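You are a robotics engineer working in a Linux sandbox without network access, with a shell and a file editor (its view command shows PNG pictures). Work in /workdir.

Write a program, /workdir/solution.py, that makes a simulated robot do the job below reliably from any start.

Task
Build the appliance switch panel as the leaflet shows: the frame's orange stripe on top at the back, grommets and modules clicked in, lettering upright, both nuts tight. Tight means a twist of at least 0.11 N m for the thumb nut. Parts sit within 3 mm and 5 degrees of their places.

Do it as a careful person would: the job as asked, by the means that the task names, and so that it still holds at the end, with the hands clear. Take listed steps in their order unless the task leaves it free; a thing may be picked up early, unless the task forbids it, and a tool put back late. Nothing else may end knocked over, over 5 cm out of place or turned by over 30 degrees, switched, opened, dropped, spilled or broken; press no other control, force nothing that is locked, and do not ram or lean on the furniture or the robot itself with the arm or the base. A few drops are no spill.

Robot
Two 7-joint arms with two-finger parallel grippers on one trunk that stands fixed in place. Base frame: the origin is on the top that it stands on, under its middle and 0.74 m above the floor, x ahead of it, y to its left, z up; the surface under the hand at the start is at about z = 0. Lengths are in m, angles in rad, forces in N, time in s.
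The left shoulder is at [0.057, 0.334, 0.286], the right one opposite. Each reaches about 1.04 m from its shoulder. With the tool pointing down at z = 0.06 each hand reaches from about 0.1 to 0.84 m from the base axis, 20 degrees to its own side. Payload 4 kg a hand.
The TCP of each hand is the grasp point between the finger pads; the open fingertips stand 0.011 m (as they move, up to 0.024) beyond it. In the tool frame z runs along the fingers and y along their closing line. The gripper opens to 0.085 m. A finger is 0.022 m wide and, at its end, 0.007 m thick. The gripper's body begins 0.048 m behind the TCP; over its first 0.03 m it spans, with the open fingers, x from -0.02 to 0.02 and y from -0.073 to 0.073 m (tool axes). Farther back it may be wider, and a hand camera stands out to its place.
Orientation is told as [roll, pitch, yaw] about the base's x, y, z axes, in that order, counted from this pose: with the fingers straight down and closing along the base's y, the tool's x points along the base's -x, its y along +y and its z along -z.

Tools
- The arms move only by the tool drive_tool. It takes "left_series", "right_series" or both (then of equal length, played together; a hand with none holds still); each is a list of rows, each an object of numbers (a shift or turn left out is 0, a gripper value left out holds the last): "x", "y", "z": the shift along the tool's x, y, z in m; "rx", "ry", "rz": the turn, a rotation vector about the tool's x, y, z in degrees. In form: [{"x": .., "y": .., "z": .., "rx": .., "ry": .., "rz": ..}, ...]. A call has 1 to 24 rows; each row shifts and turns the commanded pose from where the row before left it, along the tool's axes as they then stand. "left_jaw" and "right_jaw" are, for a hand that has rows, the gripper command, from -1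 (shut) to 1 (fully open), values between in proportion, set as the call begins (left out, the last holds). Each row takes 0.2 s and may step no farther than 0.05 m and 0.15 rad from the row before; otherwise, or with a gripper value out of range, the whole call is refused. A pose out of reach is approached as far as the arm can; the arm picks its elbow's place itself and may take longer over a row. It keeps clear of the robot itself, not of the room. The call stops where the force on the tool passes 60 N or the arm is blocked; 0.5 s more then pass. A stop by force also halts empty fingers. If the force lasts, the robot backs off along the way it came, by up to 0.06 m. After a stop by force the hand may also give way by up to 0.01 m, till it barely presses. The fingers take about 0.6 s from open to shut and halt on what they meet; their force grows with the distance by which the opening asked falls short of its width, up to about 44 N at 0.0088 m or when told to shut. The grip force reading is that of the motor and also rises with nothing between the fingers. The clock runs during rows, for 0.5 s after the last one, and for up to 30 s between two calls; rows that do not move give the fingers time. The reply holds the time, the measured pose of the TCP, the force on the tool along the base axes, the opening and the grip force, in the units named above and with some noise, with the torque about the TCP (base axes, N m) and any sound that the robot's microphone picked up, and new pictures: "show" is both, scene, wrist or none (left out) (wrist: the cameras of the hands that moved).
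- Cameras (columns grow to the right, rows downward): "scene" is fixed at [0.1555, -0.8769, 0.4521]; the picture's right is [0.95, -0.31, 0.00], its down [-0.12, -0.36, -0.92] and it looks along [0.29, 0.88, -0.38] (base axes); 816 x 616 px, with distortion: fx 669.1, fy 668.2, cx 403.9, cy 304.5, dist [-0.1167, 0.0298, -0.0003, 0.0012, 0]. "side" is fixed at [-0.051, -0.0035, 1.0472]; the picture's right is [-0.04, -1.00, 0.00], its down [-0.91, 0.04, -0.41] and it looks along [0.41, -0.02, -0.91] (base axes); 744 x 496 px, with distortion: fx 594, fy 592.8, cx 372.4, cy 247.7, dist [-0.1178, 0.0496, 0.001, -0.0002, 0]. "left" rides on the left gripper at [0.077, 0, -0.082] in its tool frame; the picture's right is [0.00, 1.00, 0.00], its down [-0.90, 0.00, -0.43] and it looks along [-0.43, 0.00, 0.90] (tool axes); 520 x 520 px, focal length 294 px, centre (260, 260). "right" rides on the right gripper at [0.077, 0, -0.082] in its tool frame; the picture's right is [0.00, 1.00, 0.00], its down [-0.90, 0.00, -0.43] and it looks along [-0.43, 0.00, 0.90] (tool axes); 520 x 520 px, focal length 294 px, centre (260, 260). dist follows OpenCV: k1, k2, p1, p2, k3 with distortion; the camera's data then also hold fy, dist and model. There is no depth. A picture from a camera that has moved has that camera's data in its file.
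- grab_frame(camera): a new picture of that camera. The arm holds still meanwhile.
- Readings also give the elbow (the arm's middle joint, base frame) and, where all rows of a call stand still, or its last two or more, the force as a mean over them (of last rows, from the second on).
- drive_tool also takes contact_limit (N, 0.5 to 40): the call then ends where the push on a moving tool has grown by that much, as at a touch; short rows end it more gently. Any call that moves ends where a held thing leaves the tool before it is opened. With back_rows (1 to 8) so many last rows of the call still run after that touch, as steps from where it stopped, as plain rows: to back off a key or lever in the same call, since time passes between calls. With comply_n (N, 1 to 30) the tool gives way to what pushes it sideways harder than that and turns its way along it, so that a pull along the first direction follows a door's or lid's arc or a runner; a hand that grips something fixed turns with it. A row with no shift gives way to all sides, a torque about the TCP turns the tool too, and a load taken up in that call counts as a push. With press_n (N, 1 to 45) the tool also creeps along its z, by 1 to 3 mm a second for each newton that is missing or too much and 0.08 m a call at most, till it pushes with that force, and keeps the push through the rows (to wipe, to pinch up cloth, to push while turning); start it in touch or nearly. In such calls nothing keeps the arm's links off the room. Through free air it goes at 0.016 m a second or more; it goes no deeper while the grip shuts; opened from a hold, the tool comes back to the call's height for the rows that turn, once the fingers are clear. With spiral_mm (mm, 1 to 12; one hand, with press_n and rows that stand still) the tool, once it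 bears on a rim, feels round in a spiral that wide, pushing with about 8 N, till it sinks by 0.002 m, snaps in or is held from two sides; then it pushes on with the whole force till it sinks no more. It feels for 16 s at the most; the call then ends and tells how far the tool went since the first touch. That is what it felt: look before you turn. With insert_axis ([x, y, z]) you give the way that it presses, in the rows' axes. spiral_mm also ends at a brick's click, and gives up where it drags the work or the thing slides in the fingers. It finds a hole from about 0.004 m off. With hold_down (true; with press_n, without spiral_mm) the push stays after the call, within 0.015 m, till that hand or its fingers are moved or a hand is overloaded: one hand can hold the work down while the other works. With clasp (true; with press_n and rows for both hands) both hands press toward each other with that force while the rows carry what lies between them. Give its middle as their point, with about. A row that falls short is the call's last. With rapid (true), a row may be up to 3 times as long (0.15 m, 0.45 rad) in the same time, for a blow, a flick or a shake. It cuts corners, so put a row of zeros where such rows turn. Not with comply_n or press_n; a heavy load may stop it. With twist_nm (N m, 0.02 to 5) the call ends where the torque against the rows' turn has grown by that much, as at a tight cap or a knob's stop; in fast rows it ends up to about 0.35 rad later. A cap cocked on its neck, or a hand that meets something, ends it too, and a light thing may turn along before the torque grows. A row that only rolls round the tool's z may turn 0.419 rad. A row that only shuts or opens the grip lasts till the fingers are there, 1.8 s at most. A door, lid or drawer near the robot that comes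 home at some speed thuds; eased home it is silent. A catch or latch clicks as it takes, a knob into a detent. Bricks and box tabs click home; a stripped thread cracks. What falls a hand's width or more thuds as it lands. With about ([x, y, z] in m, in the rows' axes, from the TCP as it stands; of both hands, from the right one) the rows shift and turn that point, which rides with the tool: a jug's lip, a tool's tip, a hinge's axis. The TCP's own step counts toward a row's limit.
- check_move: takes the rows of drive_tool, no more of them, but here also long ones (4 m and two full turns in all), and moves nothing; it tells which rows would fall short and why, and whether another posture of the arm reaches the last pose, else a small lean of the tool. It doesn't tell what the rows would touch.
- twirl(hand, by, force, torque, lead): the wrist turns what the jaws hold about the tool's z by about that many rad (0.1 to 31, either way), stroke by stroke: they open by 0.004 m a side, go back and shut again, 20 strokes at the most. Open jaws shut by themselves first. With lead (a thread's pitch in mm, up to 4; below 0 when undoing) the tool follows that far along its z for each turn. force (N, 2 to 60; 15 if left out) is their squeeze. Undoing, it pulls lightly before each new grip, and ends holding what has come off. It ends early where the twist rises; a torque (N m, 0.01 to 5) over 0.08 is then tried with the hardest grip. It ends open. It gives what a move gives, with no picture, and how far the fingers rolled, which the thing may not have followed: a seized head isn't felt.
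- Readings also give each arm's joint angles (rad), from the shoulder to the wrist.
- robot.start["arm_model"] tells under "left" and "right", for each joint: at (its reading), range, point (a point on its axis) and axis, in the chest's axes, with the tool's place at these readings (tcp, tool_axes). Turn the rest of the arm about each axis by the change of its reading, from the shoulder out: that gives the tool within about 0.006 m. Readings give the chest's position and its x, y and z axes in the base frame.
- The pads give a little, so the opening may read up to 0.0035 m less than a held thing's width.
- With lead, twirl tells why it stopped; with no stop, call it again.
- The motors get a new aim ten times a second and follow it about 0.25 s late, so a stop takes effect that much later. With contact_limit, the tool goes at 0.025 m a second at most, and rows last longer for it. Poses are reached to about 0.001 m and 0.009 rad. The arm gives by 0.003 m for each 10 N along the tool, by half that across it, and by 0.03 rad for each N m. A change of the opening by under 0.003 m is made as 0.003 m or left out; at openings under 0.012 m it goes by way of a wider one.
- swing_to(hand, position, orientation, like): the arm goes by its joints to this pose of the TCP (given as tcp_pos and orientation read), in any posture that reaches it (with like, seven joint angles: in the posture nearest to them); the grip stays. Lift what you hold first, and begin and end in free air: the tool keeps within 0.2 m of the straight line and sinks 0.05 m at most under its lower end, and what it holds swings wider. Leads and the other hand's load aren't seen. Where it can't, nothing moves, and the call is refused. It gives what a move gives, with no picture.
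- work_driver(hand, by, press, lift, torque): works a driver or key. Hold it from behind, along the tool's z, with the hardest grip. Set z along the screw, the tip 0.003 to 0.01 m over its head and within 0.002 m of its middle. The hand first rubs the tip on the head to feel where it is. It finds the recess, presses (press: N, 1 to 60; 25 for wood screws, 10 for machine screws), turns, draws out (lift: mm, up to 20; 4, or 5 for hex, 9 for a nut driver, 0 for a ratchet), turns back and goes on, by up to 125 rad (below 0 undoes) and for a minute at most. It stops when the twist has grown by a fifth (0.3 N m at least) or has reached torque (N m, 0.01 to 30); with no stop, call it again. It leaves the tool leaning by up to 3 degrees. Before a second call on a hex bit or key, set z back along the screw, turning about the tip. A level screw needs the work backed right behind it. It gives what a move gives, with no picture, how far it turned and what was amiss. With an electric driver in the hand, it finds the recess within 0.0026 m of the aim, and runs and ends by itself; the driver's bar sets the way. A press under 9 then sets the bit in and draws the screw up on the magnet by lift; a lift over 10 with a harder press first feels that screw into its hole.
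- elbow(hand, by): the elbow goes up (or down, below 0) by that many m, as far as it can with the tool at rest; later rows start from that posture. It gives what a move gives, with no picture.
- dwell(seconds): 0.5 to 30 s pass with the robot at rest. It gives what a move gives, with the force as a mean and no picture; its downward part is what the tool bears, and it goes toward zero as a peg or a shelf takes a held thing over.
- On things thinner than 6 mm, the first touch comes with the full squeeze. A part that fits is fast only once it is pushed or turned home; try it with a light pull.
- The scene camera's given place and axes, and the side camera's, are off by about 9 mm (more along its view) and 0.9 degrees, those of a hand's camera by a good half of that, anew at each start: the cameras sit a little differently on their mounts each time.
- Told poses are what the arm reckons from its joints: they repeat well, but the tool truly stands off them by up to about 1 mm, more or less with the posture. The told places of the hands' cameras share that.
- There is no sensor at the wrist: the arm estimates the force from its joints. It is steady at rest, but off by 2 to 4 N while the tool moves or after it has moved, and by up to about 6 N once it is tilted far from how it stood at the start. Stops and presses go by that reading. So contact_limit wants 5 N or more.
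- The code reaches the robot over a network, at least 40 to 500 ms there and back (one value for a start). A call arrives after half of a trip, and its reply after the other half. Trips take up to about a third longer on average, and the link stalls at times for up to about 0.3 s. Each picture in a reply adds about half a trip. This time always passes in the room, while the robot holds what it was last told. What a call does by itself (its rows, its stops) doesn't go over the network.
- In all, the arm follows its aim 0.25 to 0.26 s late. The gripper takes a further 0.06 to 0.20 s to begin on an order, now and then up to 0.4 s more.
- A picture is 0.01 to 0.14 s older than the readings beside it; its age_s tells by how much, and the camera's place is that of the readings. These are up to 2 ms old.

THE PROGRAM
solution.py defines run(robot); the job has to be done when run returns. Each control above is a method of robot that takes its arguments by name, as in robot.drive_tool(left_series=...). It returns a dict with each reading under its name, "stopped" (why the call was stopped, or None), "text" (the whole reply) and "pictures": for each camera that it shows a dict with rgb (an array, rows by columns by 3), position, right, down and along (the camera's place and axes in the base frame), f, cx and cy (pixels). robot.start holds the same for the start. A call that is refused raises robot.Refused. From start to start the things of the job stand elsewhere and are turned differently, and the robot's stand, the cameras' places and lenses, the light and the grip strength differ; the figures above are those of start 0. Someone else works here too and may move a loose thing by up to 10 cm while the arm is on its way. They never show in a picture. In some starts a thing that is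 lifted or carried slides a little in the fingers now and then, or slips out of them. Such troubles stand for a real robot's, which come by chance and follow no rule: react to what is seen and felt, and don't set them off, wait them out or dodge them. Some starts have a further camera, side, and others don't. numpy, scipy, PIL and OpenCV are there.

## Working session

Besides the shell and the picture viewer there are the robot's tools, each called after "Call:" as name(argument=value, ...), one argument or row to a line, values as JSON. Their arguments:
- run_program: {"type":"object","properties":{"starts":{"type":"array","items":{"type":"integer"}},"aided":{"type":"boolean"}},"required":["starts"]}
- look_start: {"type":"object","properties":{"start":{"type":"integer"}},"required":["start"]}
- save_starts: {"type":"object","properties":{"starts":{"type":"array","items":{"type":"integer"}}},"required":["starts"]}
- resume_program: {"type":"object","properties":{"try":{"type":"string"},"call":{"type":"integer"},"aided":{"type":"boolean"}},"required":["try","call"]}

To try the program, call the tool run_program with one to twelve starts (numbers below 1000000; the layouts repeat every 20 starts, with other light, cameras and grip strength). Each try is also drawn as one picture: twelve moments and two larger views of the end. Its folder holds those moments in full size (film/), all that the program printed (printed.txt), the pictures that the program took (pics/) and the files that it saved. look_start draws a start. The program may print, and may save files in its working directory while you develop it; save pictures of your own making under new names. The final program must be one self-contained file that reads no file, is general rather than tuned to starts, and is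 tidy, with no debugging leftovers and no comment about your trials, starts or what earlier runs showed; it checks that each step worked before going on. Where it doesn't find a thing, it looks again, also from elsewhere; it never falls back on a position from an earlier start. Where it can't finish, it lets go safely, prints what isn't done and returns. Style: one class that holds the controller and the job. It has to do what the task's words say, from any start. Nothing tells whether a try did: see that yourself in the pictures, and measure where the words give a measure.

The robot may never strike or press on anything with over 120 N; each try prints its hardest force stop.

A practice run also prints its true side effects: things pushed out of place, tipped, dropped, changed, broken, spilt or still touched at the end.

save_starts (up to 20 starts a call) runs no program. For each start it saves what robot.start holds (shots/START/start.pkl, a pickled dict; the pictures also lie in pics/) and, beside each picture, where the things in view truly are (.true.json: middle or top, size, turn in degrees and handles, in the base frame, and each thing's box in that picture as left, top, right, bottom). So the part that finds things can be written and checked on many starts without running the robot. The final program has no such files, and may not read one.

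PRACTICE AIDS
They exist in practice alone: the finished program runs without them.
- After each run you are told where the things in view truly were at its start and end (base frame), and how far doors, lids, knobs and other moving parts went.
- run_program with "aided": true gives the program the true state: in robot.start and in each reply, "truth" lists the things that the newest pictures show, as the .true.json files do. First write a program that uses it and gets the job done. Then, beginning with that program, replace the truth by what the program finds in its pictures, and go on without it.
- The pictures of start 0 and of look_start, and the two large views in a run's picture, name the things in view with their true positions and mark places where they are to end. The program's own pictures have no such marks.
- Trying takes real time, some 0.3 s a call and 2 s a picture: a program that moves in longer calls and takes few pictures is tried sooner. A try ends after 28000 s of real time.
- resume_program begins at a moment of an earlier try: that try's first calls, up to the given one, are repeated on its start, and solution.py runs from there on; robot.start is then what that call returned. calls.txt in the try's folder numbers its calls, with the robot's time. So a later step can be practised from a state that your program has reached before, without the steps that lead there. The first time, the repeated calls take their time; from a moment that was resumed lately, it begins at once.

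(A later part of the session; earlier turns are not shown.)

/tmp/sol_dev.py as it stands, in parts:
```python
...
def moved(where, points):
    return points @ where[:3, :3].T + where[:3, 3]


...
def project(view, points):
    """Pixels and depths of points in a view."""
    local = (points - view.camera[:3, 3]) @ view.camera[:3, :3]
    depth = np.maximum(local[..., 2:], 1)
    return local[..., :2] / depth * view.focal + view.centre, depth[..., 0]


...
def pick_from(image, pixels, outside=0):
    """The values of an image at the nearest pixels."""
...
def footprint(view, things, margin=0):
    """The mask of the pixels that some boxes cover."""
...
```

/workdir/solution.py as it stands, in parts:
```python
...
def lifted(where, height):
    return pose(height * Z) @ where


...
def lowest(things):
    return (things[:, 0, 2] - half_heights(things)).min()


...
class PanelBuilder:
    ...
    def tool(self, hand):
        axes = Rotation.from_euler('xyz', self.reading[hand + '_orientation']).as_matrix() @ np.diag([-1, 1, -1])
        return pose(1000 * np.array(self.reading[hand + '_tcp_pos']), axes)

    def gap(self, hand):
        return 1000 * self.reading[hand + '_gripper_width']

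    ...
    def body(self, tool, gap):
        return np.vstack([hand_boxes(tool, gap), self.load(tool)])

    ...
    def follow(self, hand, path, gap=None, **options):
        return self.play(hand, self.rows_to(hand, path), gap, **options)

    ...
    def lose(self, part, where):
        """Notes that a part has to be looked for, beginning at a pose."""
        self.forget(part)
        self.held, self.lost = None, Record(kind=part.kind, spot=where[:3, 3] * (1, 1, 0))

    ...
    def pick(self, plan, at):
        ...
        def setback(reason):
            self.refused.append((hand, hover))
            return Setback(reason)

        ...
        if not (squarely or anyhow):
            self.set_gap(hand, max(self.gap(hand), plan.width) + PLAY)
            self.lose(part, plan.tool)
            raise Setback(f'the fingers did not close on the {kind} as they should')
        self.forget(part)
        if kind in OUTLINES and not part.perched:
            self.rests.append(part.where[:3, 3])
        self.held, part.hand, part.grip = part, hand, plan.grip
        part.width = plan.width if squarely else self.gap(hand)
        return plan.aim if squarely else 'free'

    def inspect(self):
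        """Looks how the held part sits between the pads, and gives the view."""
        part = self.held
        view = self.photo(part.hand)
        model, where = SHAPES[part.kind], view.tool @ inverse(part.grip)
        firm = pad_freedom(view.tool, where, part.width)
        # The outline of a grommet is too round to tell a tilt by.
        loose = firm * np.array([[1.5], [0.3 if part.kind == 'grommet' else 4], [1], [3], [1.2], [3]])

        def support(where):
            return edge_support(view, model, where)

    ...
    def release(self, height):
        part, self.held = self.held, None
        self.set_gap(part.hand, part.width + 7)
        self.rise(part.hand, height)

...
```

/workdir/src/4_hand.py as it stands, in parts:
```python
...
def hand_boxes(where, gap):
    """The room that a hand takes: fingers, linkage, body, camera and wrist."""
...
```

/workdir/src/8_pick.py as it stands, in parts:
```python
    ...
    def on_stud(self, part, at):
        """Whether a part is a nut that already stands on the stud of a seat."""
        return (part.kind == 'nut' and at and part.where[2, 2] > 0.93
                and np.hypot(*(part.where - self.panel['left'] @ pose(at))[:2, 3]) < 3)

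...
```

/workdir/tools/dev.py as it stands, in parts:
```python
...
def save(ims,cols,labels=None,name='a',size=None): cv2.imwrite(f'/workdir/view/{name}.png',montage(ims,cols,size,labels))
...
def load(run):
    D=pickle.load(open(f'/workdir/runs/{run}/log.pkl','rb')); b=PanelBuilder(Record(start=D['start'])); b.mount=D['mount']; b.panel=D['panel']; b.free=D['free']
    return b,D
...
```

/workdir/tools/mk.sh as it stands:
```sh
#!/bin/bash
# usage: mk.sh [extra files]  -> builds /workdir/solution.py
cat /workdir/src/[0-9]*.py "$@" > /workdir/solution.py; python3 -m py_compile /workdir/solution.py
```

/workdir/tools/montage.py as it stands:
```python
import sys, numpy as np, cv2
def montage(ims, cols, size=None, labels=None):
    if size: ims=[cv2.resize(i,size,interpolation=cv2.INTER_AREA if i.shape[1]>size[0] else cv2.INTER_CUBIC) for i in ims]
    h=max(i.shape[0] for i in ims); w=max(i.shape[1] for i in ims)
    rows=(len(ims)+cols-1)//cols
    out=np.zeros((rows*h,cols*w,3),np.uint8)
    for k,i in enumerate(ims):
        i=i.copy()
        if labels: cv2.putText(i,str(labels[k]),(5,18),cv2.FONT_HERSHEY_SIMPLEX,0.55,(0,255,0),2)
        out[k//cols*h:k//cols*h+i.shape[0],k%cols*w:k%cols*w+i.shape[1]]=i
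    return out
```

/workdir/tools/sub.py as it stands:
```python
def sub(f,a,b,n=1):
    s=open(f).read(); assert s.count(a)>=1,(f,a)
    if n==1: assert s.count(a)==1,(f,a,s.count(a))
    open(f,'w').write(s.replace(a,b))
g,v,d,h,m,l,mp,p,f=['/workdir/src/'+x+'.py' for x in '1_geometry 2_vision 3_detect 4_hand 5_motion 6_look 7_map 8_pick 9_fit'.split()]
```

```bash
cd /workdir; export OMP_NUM_THREADS=1; python3 - <<'E'
exec(open('/workdir/tools/sub.py').read())
sub(p,"""        part.width = plan.width if squarely else self.gap(hand)
        return plan.aim if squarely else 'free'
""","""        part.width = plan.width if squarely else self.gap(hand)
        if part.perched and not self.on_stud(part, at) and not self.draw_out():
            self.lose(part, plan.tool)
            raise setback(f'the {kind} was caught on something')
        return plan.aim if squarely else 'free'

    def draw_out(self):
        \"\"\"Lifts the held part slowly from among other things, and lets it be where it catches. Tells if it came.\"\"\"
        hand, start = self.held.hand, self.tool(self.held.hand)
        if self.follow(hand, [lifted(start, max(100 - lowest(self.body(start, self.held.width)), 10))], contact_limit=30):
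            self.follow(hand, [start], contact_limit=8)
            self.release(0)
        return self.held is not None
""")
E
python3 tools/sim.py 0.3 0 027_start44 027_start39 2>&1 | cut -c1-160 | grep -v Trying; tools/mk.sh tools/debug.py; python3 -c "import ast;ast.parse(open('/workdir/solution.py').read())"
```

```text
== 027_start44 18 parts
  154 surveyed
The panel is built.
   fitted 18 t 846 picks 28 {'calls': 364, 'rows': 1820, 'elbow': 0, 'swing': 27, 'short': 0} leaflet clearance 20 cpu 11
== 027_start39 18 parts
  188 surveyed
  789 no route right [284. 193.  94.] [ 0.32  0.12 -0.94] [ 1.6  0.8 -0.2  1.7  0.8  0.7  1.3] [ 45. 206.  34.] arm@5/19 arm@5/62
  789 no route right [284. 195.  94.] [ 0.35  0.   -0.94] [ 1.6  0.8 -0.2  1.7  0.8  0.7  1.3] [ 45. 206.  34.] arm@5/18 arm@5/63
  789 no route right [284. 228.  94.] [ 0.32  0.12 -0.94] [ 1.6  0.8 -0.2  1.7  0.8  0.7  1.3] [ 45. 206.  34.] arm@5/18 arm@5/62
  789 no route right [319. 193.  94.] [ 0.32  0.12 -0.94] [ 1.6  0.8 -0.2  1.7  0.8  0.7  1.3] [ 45. 206.  34.] arm@5/19 arm@5/62
  789 no route right [319. 228.  94.] [ 0.32  0.12 -0.94] [ 1.6  0.8 -0.2  1.7  0.8  0.7  1.3] [ 45. 206.  34.] arm@5/20 arm@5/61
  789 no route right [290. 195.  98.] [ 0.  0. -1.] [ 1.6  0.8 -0.2  1.7  0.8  0.7  1.3] [ 45. 206.  34.] arm@5/18 arm@5/59
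  789 no route right [290. 195.  98.] [ 0.  0. -1.] [ 1.6  0.8 -0.2  1.7  0.8  0.7  1.3] [ 45. 206.  34.] arm@5/44 q7@11/19
The panel is built.
   fitted 18 t 915 picks 30 {'calls': 395, 'rows': 1877, 'elbow': 0, 'swing': 38, 'short': 0} leaflet clearance 12 cpu 17
```

Call:
run_program(
  starts=[100,101,102,103,104,105,106,107,108,109,110,111],
)

```text
start 100: the program ran to its end; ended at 1534 s after 829 calls; force stops 0; side effects: none; picture: runs/028_start100/film.png
truly, at the start (base frame, m): grid frame middle [0.297, -0.343, 0.018], turned -78.0 degrees; brown fuse carrier middle [0.148, 0.066, 0.016], turned 52.0 degrees; red fuse carrier middle [0.299, 0.072, 0.016], turned 131.0 degrees; brown fuse carrier middle [0.49, 0.094, 0.016], turned 65.0 degrees; red fuse carrier middle [0.548, 0.296, 0.016], turned -3.0 degrees; brass cover plate middle [0.5, -0.295, 0.017], turned -90.0 degrees; cable grommet middle [0.349, -0.17, 0.009], turned -145.0 degrees; cable grommet middle [0.328, -0.229, 0.009], turned 110.0 degrees; blue rocker module middle [0.545, 0.144, 0.012], turned 5.0 degrees; fuse module middle [0.378, 0.101, 0.018], turned -72.0 degrees; yellow rocker module middle [0.519, 0.397, 0.012], turned 102.0 degrees; fuse module middle [0.354, 0.167, 0.012], turned 67.0 degrees; green rocker module middle [0.464, 0.165, 0.02], turned -109.0 degrees; fuse module middle [0.28, 0.193, 0.012], turned 1.0 degrees; black rocker module middle [0.546, 0.231, 0.012], turned 165.0 degrees; fuse module middle [0.446, 0.231, 0.012], turned -164.0 degrees
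truly, at the end (base frame, m): grid frame middle [0.365, -0.04, 0.062], turned -90.0 degrees; brown fuse carrier middle [0.334, -0.052, 0.076], turned 89.0 degrees; red fuse carrier middle [0.334, -0.026, 0.076], turned 89.0 degrees; brown fuse carrier middle [0.334, 0.0, 0.076], turned 89.0 degrees; red fuse carrier middle [0.334, -0.078, 0.076], turned -90.0 degrees; brass cover plate middle [0.365, -0.04, 0.067], turned -90.0 degrees; cable grommet middle [0.365, -0.014, 0.024], turned -115.0 degrees; cable grommet middle [0.365, -0.066, 0.024], turned 113.0 degrees; blue rocker module middle [0.397, -0.001, 0.064], turned -90.0 degrees; fuse module middle [0.335, 0.0, 0.062], turned -91.0 degrees; yellow rocker module middle [0.396, -0.027, 0.064], turned -91.0 degrees; fuse module middle [0.334, -0.052, 0.062], turned 89.0 degrees; green rocker module middle [0.396, -0.053, 0.064], turned -91.0 degrees; fuse module middle [0.334, -0.078, 0.062], turned -90.0 degrees; black rocker module middle [0.396, -0.079, 0.064], turned -90.0 degrees; fuse module middle [0.335, -0.026, 0.062], turned -91.0 degrees
fitted 18

start 101: the program ran to its end; ended at 1426 s after 754 calls; force stops 0; side effects: none; picture: runs/028_start101/film.png
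truly, at the start (base frame, m): grid frame middle [0.219, -0.233, 0.012], turned -74.0 degrees; brown fuse carrier middle [0.384, 0.44, 0.016], turned -49.0 degrees; red fuse carrier middle [0.179, 0.035, 0.016], turned 65.0 degrees; brown fuse carrier middle [0.509, 0.086, 0.016], turned 150.0 degrees; red fuse carrier middle [0.44, 0.329, 0.016], turned -73.0 degrees; brass cover plate middle [0.515, -0.2, 0.017], turned -81.0 degrees; cable grommet middle [0.393, -0.12, 0.009], turned 22.0 degrees; cable grommet middle [0.281, -0.1, 0.009], turned -95.0 degrees; blue rocker module middle [0.475, 0.271, 0.02], turned -107.0 degrees; fuse module middle [0.327, 0.225, 0.018], turned -94.0 degrees; yellow rocker module middle [0.546, 0.401, 0.012], turned 156.0 degrees; fuse module middle [0.312, 0.269, 0.018], turned -90.0 degrees; green rocker module middle [0.492, 0.207, 0.012], turned -115.0 degrees; fuse module middle [0.332, 0.346, 0.012], turned -77.0 degrees; black rocker module middle [0.46, 0.379, 0.02], turned -121.0 degrees; fuse module middle [0.5, 0.5, 0.012], turned 47.0 degrees
truly, at the end (base frame, m): grid frame middle [0.365, 0.06, 0.062], turned -90.0 degrees; brown fuse carrier middle [0.335, 0.047, 0.076], turned -90.0 degrees; red fuse carrier middle [0.334, 0.022, 0.076], turned 90.0 degrees; brown fuse carrier middle [0.334, 0.1, 0.076], turned 89.0 degrees; red fuse carrier middle [0.335, 0.074, 0.076], turned -90.0 degrees; brass cover plate middle [0.366, 0.061, 0.067], turned -90.0 degrees; cable grommet middle [0.365, 0.086, 0.024], turned 111.0 degrees; cable grommet middle [0.365, 0.034, 0.024], turned 179.0 degrees; blue rocker module middle [0.397, 0.099, 0.064], turned -90.0 degrees; fuse module middle [0.335, 0.1, 0.062],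 turned -90.0 degrees; yellow rocker module middle [0.397, 0.073, 0.064], turned -90.0 degrees; fuse module middle [0.335, 0.074, 0.062], turned -90.0 degrees; green rocker module middle [0.396, 0.047, 0.064], turned -90.0 degrees; fuse module middle [0.334, 0.048, 0.062], turned -90.0 degrees; black rocker module middle [0.396, 0.021, 0.064], turned -90.0 degrees; fuse module middle [0.334, 0.022, 0.062], turned 90.0 degrees
fitted 18

start 102: the program ran to its end; ended at 1862 s after 964 calls; force stops 0; side effects: none; picture: runs/028_start102/film.png
truly, at the start (base frame, m): grid frame middle [0.225, -0.238, 0.018], turned -85.0 degrees; brown fuse carrier middle [0.376, 0.099, 0.016], turned 35.0 degrees; red fuse carrier middle [0.189, 0.51, 0.016], turned -94.0 degrees; brown fuse carrier middle [0.139, 0.288, 0.016], turned 55.0 degrees; red fuse carrier middle [0.465, 0.23, 0.016], turned -32.0 degrees; brass cover plate middle [0.401, -0.193, 0.017], turned -93.0 degrees; cable grommet middle [0.168, -0.099, 0.009], turned 15.0 degrees; cable grommet middle [0.245, -0.13, 0.009], turned 24.0 degrees; blue rocker module middle [0.442, 0.143, 0.012], turned 87.0 degrees; fuse module middle [0.327, 0.195, 0.012], turned 19.0 degrees; yellow rocker module middle [0.448, 0.426, 0.012], turned 67.0 degrees; fuse module middle [0.247, 0.283, 0.012], turned 10.0 degrees; green rocker module middle [0.401, 0.209, 0.012], turned 9.0 degrees; fuse module middle [0.324, 0.317, 0.012], turned 147.0 degrees; black rocker module middle [0.412, 0.315, 0.012], turned 17.0 degrees; fuse module middle [0.349, 0.413, 0.012], turned 53.0 degrees
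truly, at the end (base frame, m): grid frame middle [0.265, 0.06, 0.062], turned -90.0 degrees; brown fuse carrier middle [0.234, 0.099, 0.076], turned 89.0 degrees; red fuse carrier middle [0.234, 0.021, 0.076], turned -90.0 degrees; brown fuse carrier middle [0.234, 0.047, 0.076], turned 90.0 degrees; red fuse carrier middle [0.234, 0.073, 0.076], turned -91.0 degrees; brass cover plate middle [0.266, 0.06, 0.067], turned -90.0 degrees; cable grommet middle [0.265, 0.034, 0.024], turned 104.0 degrees; cable grommet middle [0.265, 0.086, 0.024], turned 53.0 degrees; blue rocker module middle [0.297, 0.099, 0.064], turned -91.0 degrees; fuse module middle [0.234, 0.021, 0.062], turned -90.0 degrees; yellow rocker module middle [0.296, 0.073, 0.064], turned -91.0 degrees; fuse module middle [0.234, 0.047, 0.062], turned 90.0 degrees; green rocker module middle [0.296, 0.047, 0.064], turned -90.0 degrees; fuse module middle [0.235, 0.099, 0.062], turned -90.0 degrees; black rocker module middle [0.296, 0.021, 0.064], turned -90.0 degrees; fuse module middle [0.234, 0.073, 0.062], turned -90.0 degrees
fitted 18

start 103: the program ran to its end; ended at 1768 s after 845 calls; force stops 0; side effects: none; picture: runs/028_start103/film.png
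truly, at the start (base frame, m): grid frame middle [0.226, -0.289, 0.018], turned -89.0 degrees; brown fuse carrier middle [0.488, 0.343, 0.016], turned -74.0 degrees; red fuse carrier middle [0.197, 0.405, 0.016], turned 9.0 degrees; brown fuse carrier middle [0.531, 0.234, 0.016], turned -56.0 degrees; red fuse carrier middle [0.449, 0.059, 0.016], turned 19.0 degrees; brass cover plate middle [0.455, -0.246, 0.017], turned -91.0 degrees; cable grommet middle [0.208, -0.162, 0.009], turned -146.0 degrees; cable grommet middle [0.314, -0.146, 0.009], turned -59.0 degrees; blue rocker module middle [0.441, 0.215, 0.012], turned 18.0 degrees; fuse module middle [0.255, 0.184, 0.012], turned 138.0 degrees; yellow rocker module middle [0.374, 0.405, 0.012], turned 166.0 degrees; fuse module middle [0.233, 0.254, 0.012], turned 9.0 degrees; green rocker module middle [0.428, 0.145, 0.02], turned -82.0 degrees; fuse module middle [0.326, 0.222, 0.012], turned 133.0 degrees; black rocker module middle [0.428, 0.319, 0.02], turned -125.0 degrees; fuse module middle [0.357, 0.322, 0.012], turned -51.0 degrees
truly, at the end (base frame, m): grid frame middle [0.315, 0.011, 0.062], turned -90.0 degrees; brown fuse carrier middle [0.284, -0.002, 0.076], turned -90.0 degrees; red fuse carrier middle [0.284, -0.028, 0.076], turned -90.0 degrees; brown fuse carrier middle [0.284, 0.05, 0.076], turned -90.0 degrees; red fuse carrier middle [0.284, 0.024, 0.076], turned 90.0 degrees; brass cover plate middle [0.315, 0.01, 0.067], turned -90.0 degrees; cable grommet middle [0.315, -0.016, 0.024], turned -60.0 degrees; cable grommet middle [0.315, 0.036, 0.024], turned 29.0 degrees; blue rocker module middle [0.347, 0.05, 0.064], turned -90.0 degrees; fuse module middle [0.284, 0.024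, 0.062], turned 90.0 degrees; yellow rocker module middle [0.346, 0.024, 0.064], turned -91.0 degrees; fuse module middle [0.284, -0.002, 0.062], turned -90.0 degrees; green rocker module middle [0.346, -0.002, 0.064], turned -90.0 degrees; fuse module middle [0.285, 0.05, 0.062], turned -90.0 degrees; black rocker module middle [0.346, -0.028, 0.064], turned -90.0 degrees; fuse module middle [0.284, -0.028, 0.062], turned -90.0 degrees
fitted 18

start 104: the program ran to its end; ended at 1403 s after 736 calls; force stops 0; side effects: none; picture: runs/028_start104/film.png
truly, at the start (base frame, m): grid frame middle [0.287, -0.203, 0.018], turned -92.0 degrees; brown fuse carrier middle [0.218, -0.043, 0.016], turned -137.0 degrees; red fuse carrier middle [0.476, 0.311, 0.016], turned -117.0 degrees; brown fuse carrier middle [0.215, 0.212, 0.016], turned 106.0 degrees; red fuse carrier middle [0.26, 0.186, 0.016], turned -176.0 degrees; brass cover plate middle [0.493, -0.192, 0.017], turned -89.0 degrees; cable grommet middle [0.167, 0.007, 0.009], turned 87.0 degrees; cable grommet middle [0.521, -0.049, 0.009], turned -178.0 degrees; blue rocker module middle [0.507, 0.253, 0.02], turned -68.0 degrees; fuse module middle [0.399, 0.221, 0.018], turned -88.0 degrees; yellow rocker module middle [0.43, 0.461, 0.012], turned -93.0 degrees; fuse module middle [0.369, 0.278, 0.018], turned -100.0 degrees; green rocker module middle [0.472, 0.185, 0.012], turned 23.0 degrees; fuse module middle [0.451, 0.371, 0.012], turned 87.0 degrees; black rocker module middle [0.545, 0.34, 0.02], turned -107.0 degrees; fuse module middle [0.351, 0.4, 0.012], turned -1.0 degrees
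truly, at the end (base frame, m): grid frame middle [0.365, 0.061, 0.062], turned -90.0 degrees; brown fuse carrier middle [0.334, 0.048, 0.076], turned -90.0 degrees; red fuse carrier middle [0.334, 0.022, 0.076], turned -90.0 degrees; brown fuse carrier middle [0.334, 0.1, 0.076], turned 90.0 degrees; red fuse carrier middle [0.334, 0.074, 0.076], turned -90.0 degrees; brass cover plate middle [0.365, 0.061, 0.067], turned -90.0 degrees; cable grommet middle [0.365, 0.034, 0.024], turned 176.0 degrees; cable grommet middle [0.365, 0.086, 0.024], turned -90.0 degrees; blue rocker module middle [0.397, 0.1, 0.064], turned -90.0 degrees; fuse module middle [0.335, 0.1, 0.062], turned -90.0 degrees; yellow rocker module middle [0.396, 0.074, 0.064], turned -90.0 degrees; fuse module middle [0.334, 0.074, 0.062], turned -90.0 degrees; green rocker module middle [0.396, 0.048, 0.064], turned -90.0 degrees; fuse module middle [0.334, 0.048, 0.062], turned 90.0 degrees; black rocker module middle [0.396, 0.022, 0.064], turned -90.0 degrees; fuse module middle [0.334, 0.022, 0.062], turned -90.0 degrees
fitted 18

start 105: the program ran to its end; ended at 1634 s after 857 calls; force stops 0; side effects: none; picture: runs/028_start105/film.png
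truly, at the start (base frame, m): grid frame middle [0.207, -0.269, 0.016], turned -91.0 degrees; brown fuse carrier middle [0.434, 0.404, 0.016], turned 53.0 degrees; red fuse carrier middle [0.126, -0.086, 0.016], turned 44.0 degrees; brown fuse carrier middle [0.103, 0.066, 0.016], turned 79.0 degrees; red fuse carrier middle [0.111, -0.041, 0.016], turned -46.0 degrees; brass cover plate middle [0.386, -0.232, 0.015], turned -89.0 degrees; cable grommet middle [0.062, -0.059, 0.009], turned 179.0 degrees; cable grommet middle [0.259, -0.161, 0.009], turned 32.0 degrees; blue rocker module middle [0.435, 0.102, 0.02], turned -115.0 degrees; fuse module middle [0.2, 0.125, 0.012], turned 12.0 degrees; yellow rocker module middle [0.394, 0.325, 0.012], turned -167.0 degrees; fuse module middle [0.34, 0.131, 0.018], turned -56.0 degrees; green rocker module middle [0.402, 0.041, 0.012], turned -81.0 degrees; fuse module middle [0.328, 0.219, 0.012], turned 82.0 degrees; black rocker module middle [0.418, 0.175, 0.012], turned -133.0 degrees; fuse module middle [0.297, 0.292, 0.012], turned 131.0 degrees
truly, at the end (base frame, m): grid frame middle [0.266, -0.04, 0.062], turned -90.0 degrees; brown fuse carrier middle [0.235, -0.054, 0.076], turned -90.0 degrees; red fuse carrier middle [0.234, -0.028, 0.076], turned -90.0 degrees; brown fuse carrier middle [0.234, -0.001, 0.076], turned 90.0 degrees; red fuse carrier middle [0.234, -0.079, 0.076], turned 90.0 degrees; brass cover plate middle [0.265, -0.04, 0.067], turned -90.0 degrees; cable grommet middle [0.265, -0.066, 0.024], turned -33.0 degrees; cable grommet middle [0.265, -0.014, 0.024], turned 34.0 degrees; blue rocker module middle [0.297, -0.001, 0.064], turned -90.0 degrees; fuse module middle [0.235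, -0.053, 0.062], turned 90.0 degrees; yellow rocker module middle [0.297, -0.027, 0.064], turned -90.0 degrees; fuse module middle [0.235, -0.001, 0.062], turned -90.0 degrees; green rocker module middle [0.297, -0.053, 0.064], turned -90.0 degrees; fuse module middle [0.235, -0.079, 0.062], turned -90.0 degrees; black rocker module middle [0.297, -0.079, 0.064], turned -90.0 degrees; fuse module middle [0.235, -0.027, 0.062], turned -90.0 degrees
fitted 18

start 106: the program ran to its end; ended at 1491 s after 803 calls; force stops 0; side effects: none; picture: runs/028_start106/film.png
truly, at the start (base frame, m): grid frame middle [0.312, -0.333, 0.018], turned -84.0 degrees; brown fuse carrier middle [0.439, 0.363, 0.016], turned 84.0 degrees; red fuse carrier middle [0.524, 0.233, 0.016], turned -65.0 degrees; brown fuse carrier middle [0.504, -0.144, 0.016], turned -37.0 degrees; red fuse carrier middle [0.21, 0.293, 0.016], turned -144.0 degrees; brass cover plate middle [0.498, -0.297, 0.017], turned -88.0 degrees; cable grommet middle [0.226, -0.186, 0.009], turned -58.0 degrees; cable grommet middle [0.376, -0.185, 0.009], turned -126.0 degrees; blue rocker module middle [0.525, 0.174, 0.012], turned -163.0 degrees; fuse module middle [0.283, 0.088, 0.012], turned 88.0 degrees; yellow rocker module middle [0.342, 0.282, 0.02], turned -95.0 degrees; fuse module middle [0.331, 0.152, 0.012], turned 169.0 degrees; green rocker module middle [0.426, 0.168, 0.012], turned -80.0 degrees; fuse module middle [0.347, 0.212, 0.018], turned -69.0 degrees; black rocker module middle [0.443, 0.256, 0.02], turned -85.0 degrees; fuse module middle [0.349, 0.364, 0.012], turned 11.0 degrees
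truly, at the end (base frame, m): grid frame middle [0.365, -0.039, 0.062], turned -90.0 degrees; brown fuse carrier middle [0.334, -0.052, 0.076], turned 89.0 degrees; red fuse carrier middle [0.334, -0.026, 0.076], turned -90.0 degrees; brown fuse carrier middle [0.334, 0.0, 0.076], turned -90.0 degrees; red fuse carrier middle [0.334, -0.078, 0.076], turned -90.0 degrees; brass cover plate middle [0.365, -0.04, 0.067], turned -90.0 degrees; cable grommet middle [0.365, -0.066, 0.024], turned -145.0 degrees; cable grommet middle [0.365, -0.014, 0.024], turned -67.0 degrees; blue rocker module middle [0.397, 0.0, 0.064], turned -90.0 degrees; fuse module middle [0.334, -0.078, 0.062], turned -90.0 degrees; yellow rocker module middle [0.396, -0.026, 0.064], turned -91.0 degrees; fuse module middle [0.334, -0.026, 0.062], turned -90.0 degrees; green rocker module middle [0.396, -0.052, 0.064], turned -90.0 degrees; fuse module middle [0.335, 0.0, 0.062], turned -90.0 degrees; black rocker module middle [0.396, -0.078, 0.064], turned -90.0 degrees; fuse module middle [0.334, -0.052, 0.062], turned -91.0 degrees
fitted 18

start 107: the program ran to its end; ended at 1448 s after 739 calls; force stops 0; side effects: none; picture: runs/028_start107/film.png
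truly, at the start (base frame, m): grid frame middle [0.221, -0.329, 0.017], turned -72.0 degrees; brown fuse carrier middle [0.493, 0.029, 0.016], turned 31.0 degrees; red fuse carrier middle [0.087, -0.001, 0.016], turned -20.0 degrees; brown fuse carrier middle [0.444, -0.008, 0.016], turned -20.0 degrees; red fuse carrier middle [0.249, 0.328, 0.016], turned -31.0 degrees; brass cover plate middle [0.437, -0.291, 0.017], turned -90.0 degrees; cable grommet middle [0.161, -0.024, 0.009], turned 102.0 degrees; cable grommet middle [0.29, -0.184, 0.009], turned -105.0 degrees; blue rocker module middle [0.479, 0.156, 0.02], turned -121.0 degrees; fuse module middle [0.301, 0.119, 0.012], turned 152.0 degrees; yellow rocker module middle [0.428, 0.321, 0.012], turned 160.0 degrees; fuse module middle [0.313, 0.2, 0.012], turned 63.0 degrees; green rocker module middle [0.406, 0.109, 0.02], turned -85.0 degrees; fuse module middle [0.428, 0.215, 0.012], turned 3.0 degrees; black rocker module middle [0.533, 0.25, 0.012], turned -63.0 degrees; fuse module middle [0.199, 0.233, 0.012], turned 116.0 degrees
truly, at the end (base frame, m): grid frame middle [0.316, -0.041, 0.062], turned -90.0 degrees; brown fuse carrier middle [0.285, -0.054, 0.076], turned -90.0 degrees; red fuse carrier middle [0.285, -0.028, 0.076], turned -90.0 degrees; brown fuse carrier middle [0.284, -0.002, 0.076], turned -92.0 degrees; red fuse carrier middle [0.284, -0.079, 0.076], turned -90.0 degrees; brass cover plate middle [0.315, -0.04, 0.067], turned -90.0 degrees; cable grommet middle [0.315, -0.066, 0.024], turned -168.0 degrees; cable grommet middle [0.315, -0.014, 0.024], turned 171.0 degrees; blue rocker module middle [0.347, -0.002, 0.064], turned -90.0 degrees; fuse module middle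 [0.285, -0.08, 0.062], turned 90.0 degrees; yellow rocker module middle [0.347, -0.028, 0.064], turned -90.0 degrees; fuse module middle [0.285, -0.054, 0.062], turned 90.0 degrees; green rocker module middle [0.347, -0.054, 0.064], turned -90.0 degrees; fuse module middle [0.285, -0.002, 0.062], turned -90.0 degrees; black rocker module middle [0.347, -0.08, 0.064], turned -90.0 degrees; fuse module middle [0.285, -0.028, 0.062], turned 90.0 degrees
fitted 18

start 108: the program ran to its end; ended at 1431 s after 702 calls; force stops 0; side effects: none; picture: runs/028_start108/film.png
truly, at the start (base frame, m): grid frame middle [0.32, -0.175, 0.018], turned -90.0 degrees; brown fuse carrier middle [0.226, 0.003, 0.016], turned -16.0 degrees; red fuse carrier middle [0.447, 0.268, 0.016], turned -87.0 degrees; brown fuse carrier middle [0.19, 0.127, 0.016], turned 115.0 degrees; red fuse carrier middle [0.167, 0.206, 0.016], turned -139.0 degrees; brass cover plate middle [0.491, -0.153, 0.017], turned -85.0 degrees; cable grommet middle [0.271, -0.034, 0.009], turned 171.0 degrees; cable grommet middle [0.318, -0.061, 0.009], turned -161.0 degrees; blue rocker module middle [0.455, 0.32, 0.012], turned -120.0 degrees; fuse module middle [0.283, 0.258, 0.012], turned -114.0 degrees; yellow rocker module middle [0.584, 0.447, 0.012], turned 61.0 degrees; fuse module middle [0.342, 0.321, 0.018], turned -71.0 degrees; green rocker module middle [0.506, 0.236, 0.02], turned -58.0 degrees; fuse module middle [0.359, 0.375, 0.018], turned -87.0 degrees; black rocker module middle [0.543, 0.316, 0.02], turned -99.0 degrees; fuse module middle [0.514, 0.487, 0.012], turned 160.0 degrees
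truly, at the end (base frame, m): grid frame middle [0.365, 0.11, 0.062], turned -90.0 degrees; brown fuse carrier middle [0.334, 0.149, 0.076], turned -91.0 degrees; red fuse carrier middle [0.334, 0.123, 0.076], turned -90.0 degrees; brown fuse carrier middle [0.334, 0.098, 0.076], turned 90.0 degrees; red fuse carrier middle [0.334, 0.072, 0.076], turned -90.0 degrees; brass cover plate middle [0.366, 0.111, 0.067], turned -90.0 degrees; cable grommet middle [0.365, 0.084, 0.024], turned -100.0 degrees; cable grommet middle [0.365, 0.136, 0.024], turned 109.0 degrees; blue rocker module middle [0.397, 0.149, 0.064], turned -90.0 degrees; fuse module middle [0.334, 0.071, 0.062], turned -91.0 degrees; yellow rocker module middle [0.396, 0.123, 0.064], turned -91.0 degrees; fuse module middle [0.334, 0.123, 0.062], turned -90.0 degrees; green rocker module middle [0.396, 0.097, 0.064], turned -90.0 degrees; fuse module middle [0.335, 0.149, 0.062], turned -90.0 degrees; black rocker module middle [0.396, 0.071, 0.064], turned -90.0 degrees; fuse module middle [0.334, 0.097, 0.062], turned 90.0 degrees
fitted 18

start 109: the program ran to its end; ended at 2078 s after 1058 calls; force stops 0; side effects: none; picture: runs/028_start109/film.png
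truly, at the start (base frame, m): grid frame middle [0.446, -0.294, 0.018], turned -51.0 degrees; brown fuse carrier middle [0.339, 0.104, 0.016], turned -170.0 degrees; red fuse carrier middle [-0.075, 0.093, 0.016], turned -101.0 degrees; brown fuse carrier middle [0.214, 0.035, 0.016], turned 3.0 degrees; red fuse carrier middle [0.208, 0.315, 0.016], turned -23.0 degrees; brass cover plate middle [0.562, -0.138, 0.017], turned -45.0 degrees; cable grommet middle [0.375, -0.188, 0.009], turned 167.0 degrees; cable grommet middle [0.324, -0.225, 0.009], turned -57.0 degrees; blue rocker module middle [0.265, 0.238, 0.012], turned -147.0 degrees; fuse module middle [0.102, 0.041, 0.012], turned -57.0 degrees; yellow rocker module middle [0.012, 0.195, 0.02], turned -37.0 degrees; fuse module middle [0.13, 0.114, 0.018], turned -44.0 degrees; green rocker module middle [0.283, 0.137, 0.012], turned -104.0 degrees; fuse module middle [0.097, 0.165, 0.012], turned 126.0 degrees; black rocker module middle [0.149, 0.199, 0.02], turned -35.0 degrees; fuse module middle [0.033, 0.111, 0.012], turned 95.0 degrees
truly, at the end (base frame, m): grid frame middle [0.287, -0.053, 0.062], turned -45.0 degrees; brown fuse carrier middle [0.237, -0.047, 0.076], turned 135.0 degrees; red fuse carrier middle [0.255, -0.065, 0.076], turned 135.0 degrees; brown fuse carrier middle [0.274, -0.084, 0.076], turned -45.0 degrees; red fuse carrier middle [0.292, -0.103, 0.076], turned -45.0 degrees; brass cover plate middle [0.287, -0.053, 0.067], turned -45.0 degrees; cable grommet middle [0.268, -0.035, 0.024], turned 123.0 degrees; cable grommet middle [0.305, -0.071, 0.024], turned -100.0 degrees; blue rocker module middle [0.281, -0.003, 0.064], turned -46.0 degrees; fuse module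 middle [0.292, -0.102, 0.062], turned 135.0 degrees; yellow rocker module middle [0.299, -0.022, 0.064], turned -46.0 degrees; fuse module middle [0.237, -0.047, 0.062], turned -45.0 degrees; green rocker module middle [0.318, -0.04, 0.064], turned -45.0 degrees; fuse module middle [0.255, -0.065, 0.062], turned -45.0 degrees; black rocker module middle [0.336, -0.059, 0.064], turned -45.0 degrees; fuse module middle [0.274, -0.084, 0.062], turned 135.0 degrees
fitted 18

start 110: the program ran to its end; ended at 1366 s after 710 calls; force stops 0; side effects: none; picture: runs/028_start110/film.png
truly, at the start (base frame, m): grid frame middle [0.301, -0.366, 0.018], turned -94.0 degrees; brown fuse carrier middle [0.527, -0.138, 0.016], turned 175.0 degrees; red fuse carrier middle [0.271, 0.046, 0.016], turned 130.0 degrees; brown fuse carrier middle [0.365, 0.295, 0.016], turned -22.0 degrees; red fuse carrier middle [0.216, -0.03, 0.016], turned -73.0 degrees; brass cover plate middle [0.518, -0.349, 0.017], turned -85.0 degrees; cable grommet middle [0.352, -0.224, 0.009], turned -28.0 degrees; cable grommet middle [0.448, -0.224, 0.009], turned -116.0 degrees; blue rocker module middle [0.505, 0.123, 0.012], turned 104.0 degrees; fuse module middle [0.38, 0.054, 0.012], turned -108.0 degrees; yellow rocker module middle [0.464, 0.291, 0.02], turned -103.0 degrees; fuse module middle [0.369, 0.113, 0.018], turned -88.0 degrees; green rocker module middle [0.474, 0.04, 0.02], turned -96.0 degrees; fuse module middle [0.368, 0.192, 0.012], turned 79.0 degrees; black rocker module middle [0.449, 0.185, 0.02], turned -72.0 degrees; fuse module middle [0.386, 0.351, 0.012], turned 99.0 degrees
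truly, at the end (base frame, m): grid frame middle [0.366, -0.09, 0.062], turned -90.0 degrees; brown fuse carrier middle [0.334, -0.103, 0.076], turned 90.0 degrees; red fuse carrier middle [0.334, -0.128, 0.076], turned 90.0 degrees; brown fuse carrier middle [0.334, -0.051, 0.076], turned -92.0 degrees; red fuse carrier middle [0.335, -0.077, 0.076], turned -90.0 degrees; brass cover plate middle [0.366, -0.09, 0.067], turned -90.0 degrees; cable grommet middle [0.365, -0.116, 0.024], turned -1.0 degrees; cable grommet middle [0.365, -0.064, 0.024], turned -83.0 degrees; blue rocker module middle [0.397, -0.051, 0.064], turned -90.0 degrees; fuse module middle [0.335, -0.103, 0.062], turned -90.0 degrees; yellow rocker module middle [0.397, -0.077, 0.064], turned -90.0 degrees; fuse module middle [0.335, -0.051, 0.062], turned -90.0 degrees; green rocker module middle [0.397, -0.103, 0.064], turned -90.0 degrees; fuse module middle [0.335, -0.077, 0.062], turned 90.0 degrees; black rocker module middle [0.396, -0.129, 0.064], turned -90.0 degrees; fuse module middle [0.334, -0.129, 0.062], turned 90.0 degrees
fitted 18

start 111: the program ran to its end; ended at 1820 s after 898 calls; force stops 0; side effects: none; picture: runs/028_start111/film.png
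truly, at the start (base frame, m): grid frame middle [0.245, -0.155, 0.018], turned -101.0 degrees; brown fuse carrier middle [0.306, 0.557, 0.016], turned -74.0 degrees; red fuse carrier middle [0.498, 0.323, 0.016], turned -179.0 degrees; brown fuse carrier middle [0.176, 0.053, 0.016], turned 90.0 degrees; red fuse carrier middle [0.385, 0.226, 0.016], turned 156.0 degrees; brass cover plate middle [0.434, -0.143, 0.017], turned -85.0 degrees; cable grommet middle [0.18, -0.019, 0.009], turned -84.0 degrees; cable grommet middle [0.452, 0.09, 0.009], turned 69.0 degrees; blue rocker module middle [0.419, 0.336, 0.02], turned -111.0 degrees; fuse module middle [0.275, 0.24, 0.018], turned -92.0 degrees; yellow rocker module middle [0.456, 0.487, 0.012], turned 81.0 degrees; fuse module middle [0.228, 0.319, 0.012], turned -175.0 degrees; green rocker module middle [0.471, 0.268, 0.012], turned -94.0 degrees; fuse module middle [0.349, 0.361, 0.012], turned -110.0 degrees; black rocker module middle [0.413, 0.409, 0.012], turned -173.0 degrees; fuse module middle [0.211, 0.421, 0.012], turned -163.0 degrees
truly, at the end (base frame, m): grid frame middle [0.316, 0.11, 0.062], turned -90.0 degrees; brown fuse carrier middle [0.284, 0.098, 0.076], turned -90.0 degrees; red fuse carrier middle [0.284, 0.124, 0.076], turned -90.0 degrees; brown fuse carrier middle [0.284, 0.149, 0.076], turned 89.0 degrees; red fuse carrier middle [0.284, 0.072, 0.076], turned 89.0 degrees; brass cover plate middle [0.316, 0.11, 0.067], turned -90.0 degrees; cable grommet middle [0.315, 0.084, 0.024], turned 6.0 degrees; cable grommet middle [0.315, 0.136, 0.024], turned -21.0 degrees; blue rocker module middle [0.347, 0.149, 0.064], turned -90.0 degrees; fuse module middle [0.285, 0.149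, 0.062], turned -90.0 degrees; yellow rocker module middle [0.347, 0.123, 0.064], turned -90.0 degrees; fuse module middle [0.284, 0.071, 0.062], turned 89.0 degrees; green rocker module middle [0.346, 0.097, 0.064], turned -91.0 degrees; fuse module middle [0.285, 0.123, 0.062], turned -90.0 degrees; black rocker module middle [0.346, 0.071, 0.064], turned -90.0 degrees; fuse module middle [0.284, 0.097, 0.062], turned 90.0 degrees
fitted 18
```

```bash
cd /workdir; for r in runs/028_*; do echo "== $(basename $r) $(grep SURVEY $r/dbg.txt | cut -c1-120)"; grep -E "Trying|NOT SEATED|no route|stop in|heard in|hunt|let go|Traceback|FREE|swing off|check " $r/dbg.txt | cut -c1-150 | head -12; grep twirl $r/dbg.txt | awk '{z=$(NF-1); s=($0~/torque/)?"T":($0~/nothing/)?"EMPTY":($4=="None")?"":"?"; printf "%.0f%s@%.0f ",$2,s,z}'; echo; done
```

```text
== 028_start100  177 SURVEY 19 pics, panel [365.  -39.7  -0.6] [364.9 -40.3   0.3] missing {} real 638
Trying again, since the fingers did not close on the grommet as they should.
 950   stop in press stopped in row 6 (right hand): it sank and bears again, or is held from two sides; the commanded pose is now t
3@108 12@107 12@105 10T@108 0T@108 3@109 12@106 12@106 11T@108 0T@108 
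== 028_start101  185 SURVEY 19 pics, panel [365.   60.6   0.1] [366.1  60.6  -0.5] missing {} real 673
 715   stop in press stopped in row 6 (left hand): it sank and bears again, or is held from two sides; the commanded pose is now th
 835   stop in press stopped in row 6 (left hand): it sank and bears again, or is held from two sides; the commanded pose is now th
 952   stop in press stopped in row 6 (right hand): it sank and bears again, or is held from two sides; the commanded pose is now t
3@108 12@106 12@107 11T@108 0T@108 3@109 12@104 12@107 11T@108 0T@108 
== 028_start102  250 SURVEY 18 pics, panel [265.5  59.   -0.3] [265.4  59.4   1.2] missing {} real 753
 971   stop in cross stopped in row 20 (right hand): the held thing left the tool; the commanded pose is now the measured one
 971   heard in cross thud
Trying again, since the fuse module slipped out of the fingers.
1094   stop in press stopped in row 6 (right hand): it sank and bears again, or is held from two sides; the commanded pose is now t
1250   stop in press stopped in row 6 (right hand): it sank and bears again, or is held from two sides; the commanded pose is now t
3@109 12@106 12@105 11T@106 0T@108 3@108 12@106 12@106 11T@107 0T@108 
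== 028_start103  193 SURVEY 19 pics, panel [314.8  10.3  -0.2] [314.7  10.4   0.3] missing {} real 663
   0   no route right [388.3   1.3 343.3] [-0.2  0.  -1. ] [ 0.   0.3 -0.6  1.5  0.2  1.4  2.6]
 698   stop in cross stopped in row 5 (right hand): the held thing left the tool; the commanded pose is now the measured one
Trying again, since the fuse module slipped out of the fingers.
Trying again, since the fingers did not close on the fuse module as they should.
3@108 12@108 12@108 11T@108 0T@108 3@109 12@107 12@108 11T@108 0T@108 
== 028_start104  167 SURVEY 17 pics, panel [364.1  60.6  -0.4] [365.3  60.6  -0.1] missing {} real 651
 788   stop in press stopped in row 6 (right hand): it sank and bears again, or is held from two sides; the commanded pose is now t
 832   stop in press stopped in row 6 (right hand): it sank and bears again, or is held from two sides; the commanded pose is now t
3@108 12@106 12@106 11T@108 0T@108 3@108 12@107 12@106 11T@108 0T@108 
== 028_start105  236 SURVEY 18 pics, panel [265.  -39.9  -0.7] [264.  -40.   -0.8] missing {} real 730
   0   no route right [388.1   1.3 343.5] [-0.2  0.  -1. ] [-0.7  0.6 -1.5  1.5  0.6  1.6  2.5]
   0   no route right [341.3 -48.1 343.5] [ 0.   0.2 -1. ] [-0.7  0.6 -1.5  1.5  0.6  1.6  2.5]
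   0   no route right [338.7  48.1 343.5] [ 0.  -0.2 -1. ] [-0.7  0.6 -1.5  1.5  0.6  1.6  2.5]
   0   no route right [ 298.7 -101.9  343.5] [ 0.  -0.2 -1. ] [-0.7  0.6 -1.5  1.5  0.6  1.6  2.5]
Trying again, since the frame looked different from close by.
 939   stop in press stopped in row 6 (right hand): it sank and bears again, or is held from two sides; the commanded pose is now t
 958   stop in press stopped in row 6 (right hand): it sank and bears again, or is held from two sides; the commanded pose is now t
1054   stop in press stopped in row 6 (left hand): it sank and bears again, or is held from two sides; the commanded pose is now th
3@108 12@105 12@105 11T@104 0T@107 3@108 12@104 12@106 11T@105 0T@107 
== 028_start106  168 SURVEY 17 pics, panel [364.9 -40.1  -0.2] [364.1 -40.4  -0.1] missing {} real 657
 795   stop in press stopped in row 6 (right hand): it sank and bears again, or is held from two sides; the commanded pose is now t
Trying again, since the red carrier cannot be fitted in this grip.
3@109 12@106 12@106 11T@108 0T@108 3@108 12@107 12@107 11T@108 0T@108 
== 028_start107  172 SURVEY 18 pics, panel [315.7 -40.    0.1] [315.2 -39.9  -0.9] missing {} real 658
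 553   stop in pick stopped in row 2 (right hand): the force on the tool changed by as much as was asked; the commanded pose now l
Trying again, since the fingers met something on the way to the fuse module.
Trying again, since the fuse module was not where it had been seen.
3@109 12@105 12@106 11T@105 0T@107 3@108 12@105 12@105 11T@104 0T@107 
== 028_start108  175 SURVEY 17 pics, panel [365.4 109.3  -0.7] [364.8 110.   -0.2] missing {} real 606
3@109 12@106 12@106 11T@107 0T@107 3@108 12@108 12@106 10T@107 0T@108 
== 028_start109  246 SURVEY 18 pics, panel [287.4 -52.7  -1.4] [286.2 -54.    0.2] missing {} real 717
 195   swing off left [ 2.  -0.  -0.7  2.4 -0.   0.7 -1.7] [ 2.9 -0.   0.   2.5  0.   0.7 -1.7] [ 2.6 -0.  -0.2  2.5 -0.   0.7 -1.7]
 967   stop in cross stopped in row 8 (right hand): the held thing left the tool; the commanded pose is now the measured one
Trying again, since the fuse module slipped out of the fingers.
1036   stop in cross stopped in row 5 (right hand): the held thing left the tool; the commanded pose is now the measured one
Trying again, since the fuse module slipped out of the fingers.
1057   swing off left [-0.5 -0.  -0.5  2.5 -0.   0.7  0.5] [ 0.3 -0.   0.   2.5  0.   0.7  0.3] [ 0.  -0.  -0.2  2.5 -0.   0.7  0.4]
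1280   stop in cross stopped in row 10 (left hand): the held thing left the tool; the commanded pose is now the measured one
1280   heard in cross thud
Trying again, since the red carrier slipped out of the fingers.
1304   hunt red carrier [205.2  39.2   0. ] True #70-74
1320   swing off left [-0.7 -0.1  0.7  2.5  0.1  0.7 -2. ] [-1.6 -0.   0.   2.5  0.   0.7 -1.9] [-1.3 -0.   0.3  2.5  0.   0.7 -2. ]
1448   stop in press stopped in row 6 (right hand): it sank and bears again, or is held from two sides; the commanded pose is now t
3@109 12@106 12@106 11T@108 0T@108 3@108 12@107 12@106 10T@108 0T@108 
== 028_start110  155 SURVEY 16 pics, panel [365.1 -90.1  -0.2] [366.5 -90.7  -1.2] missing {} real 612
   0   no route right [386.8   0.2 343.2] [-0.2  0.  -1. ] [-0.6  0.3 -1.3  1.6  0.3  1.5  2.5]
   0   no route right [340.2 -46.8 343.2] [ 0.   0.2 -1. ] [-0.6  0.3 -1.3  1.6  0.3  1.5  2.5]
   0   no route right [339.8  46.8 343.2] [ 0.  -0.2 -1. ] [-0.6  0.3 -1.3  1.6  0.3  1.5  2.5]
 490   stop in press stopped in row 6 (left hand): it sank and bears again, or is held from two sides; the commanded pose is now th
 791   stop in press stopped in row 6 (right hand): it sank and bears again, or is held from two sides; the commanded pose is now t
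1144   stop in press stopped in row 6 (right hand): it sank and bears again, or is held from two sides; the commanded pose is now t
3@109 12@106 12@106 11T@105 0T@106 3@109 12@106 12@106 11T@108 0T@107 
== 028_start111  162 SURVEY 16 pics, panel [314.8 110.3  -0. ] [315.  110.6  -0.4] missing {} real 587
 821   stop in cross stopped in row 10 (left hand): the held thing left the tool; the commanded pose is now the measured one
 821   heard in cross thud
Trying again, since the brown carrier slipped out of the fingers.
1087   stop in press stopped in row 6 (left hand): it sank and bears again, or is held from two sides; the commanded pose is now th
Trying again, since the cover was not where it had been seen.
1402   stop in cross stopped in row 3 (left hand): the held thing left the tool; the commanded pose is now the measured one
Trying again, since the nut slipped out of the fingers.
1428   stop in cross stopped in row 13 (left hand): the held thing left the tool; the commanded pose is now the measured one
Trying again, since the nut slipped out of the fingers.
1455   hunt nut [495.5  53.8   0. ] True #83-87
3@109 12@108 12@106 11T@108 0T@108 3@109 12@106 12@106 10T@105 0T@108 
```

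View /workdir/runs/028_start109/film.png

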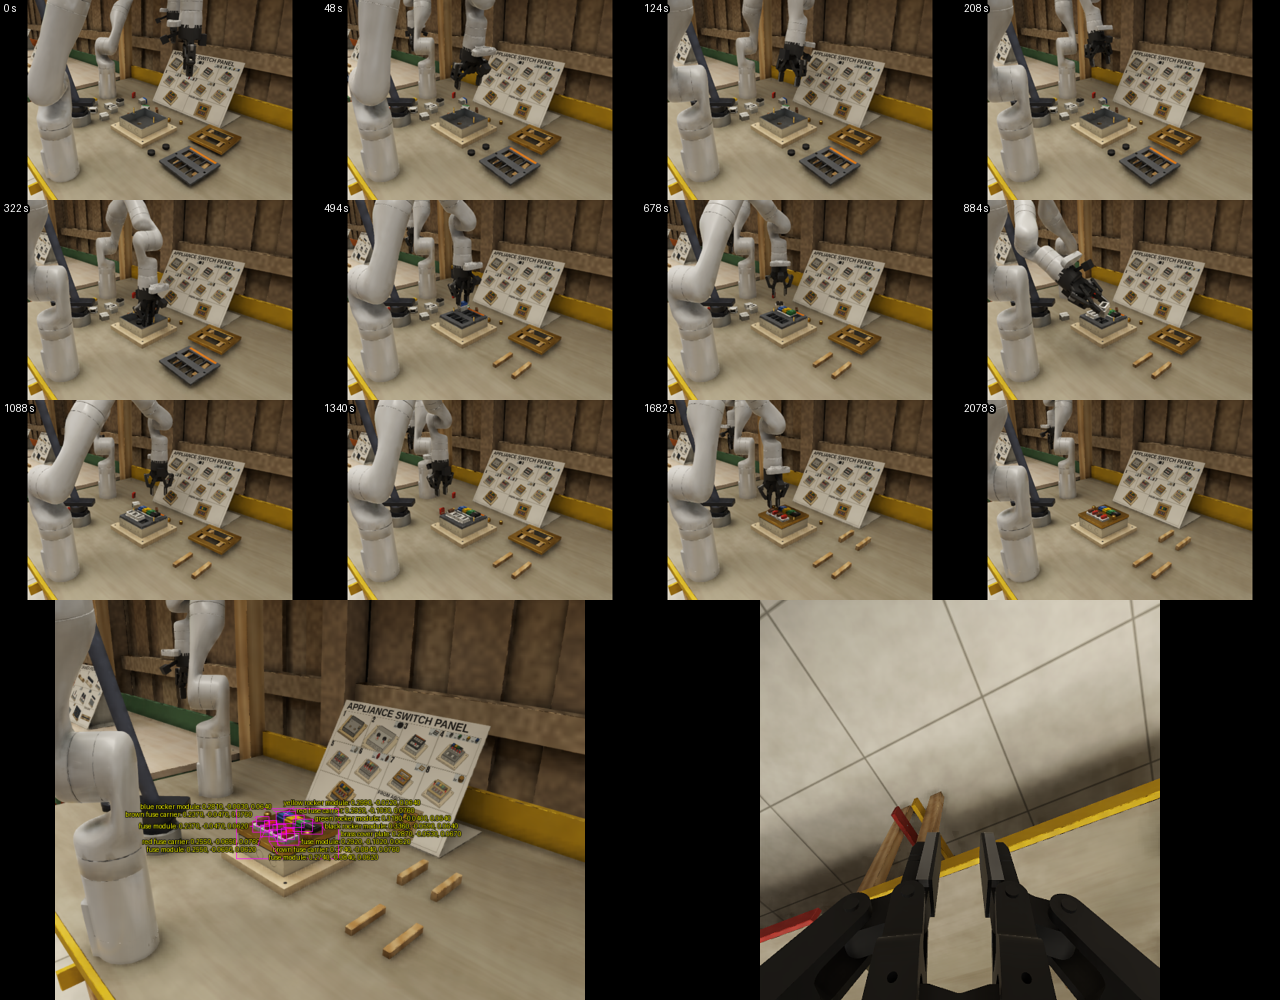

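```bash
cd /workdir; export OMP_NUM_THREADS=1; cat > /tmp/a9.py <<'E'
exec(open('/workdir/tools/dev.py').read())
LF=pickle.load(open('/workdir/tools/leaflets.pkl','rb')); ims=[];L=[]
xs=np.arange(-40,130,0.6); zs=np.arange(125,0,-0.6)
for run,W in LF.items():
    b,D=load(run); b.parts=[]; b.fitted=[]
    P=moved(W,np.stack(np.meshgrid(xs,0,zs,indexing='ij'),3)[:,0].transpose(1,0,2)); best=None
    for l in D['log'][:60]:
        v=Record(camera=l['tool']@b.mount[l['hand']],focal=l['focal'],centre=np.array([259.5,259.5]),rgb=np.zeros((520,520,3)))
        px,d=project(v,P[::6,::6]); ok=(d>1)&(np.abs(px-259.5).max(2)<258)
        if ok.mean()<0.3: continue
        hid=footprint(v,hand_boxes(l['tool'],l['gap'])[:7],3); ok&=~pick_from(hid,px,True)
        core=ok[8:-3,12:-12].mean(); area=cv2.contourArea(np.float32([px[0,0],px[0,-1],px[-1,-1],px[-1,0]]))
        sc=core**6*min(area,30000)
        if best is None or sc>best[0]: best=sc,l,v
    _,l,v=best; ims.append(cv2.remap(cv2.imdecode(l['png'],1)[...,::-1].copy(),np.float32(project(v,P)[0]),None,cv2.INTER_CUBIC)); L.append(run[4:])
save(ims,5,L)
E
python3 /tmp/a9.py
```

```text
(no output)
```

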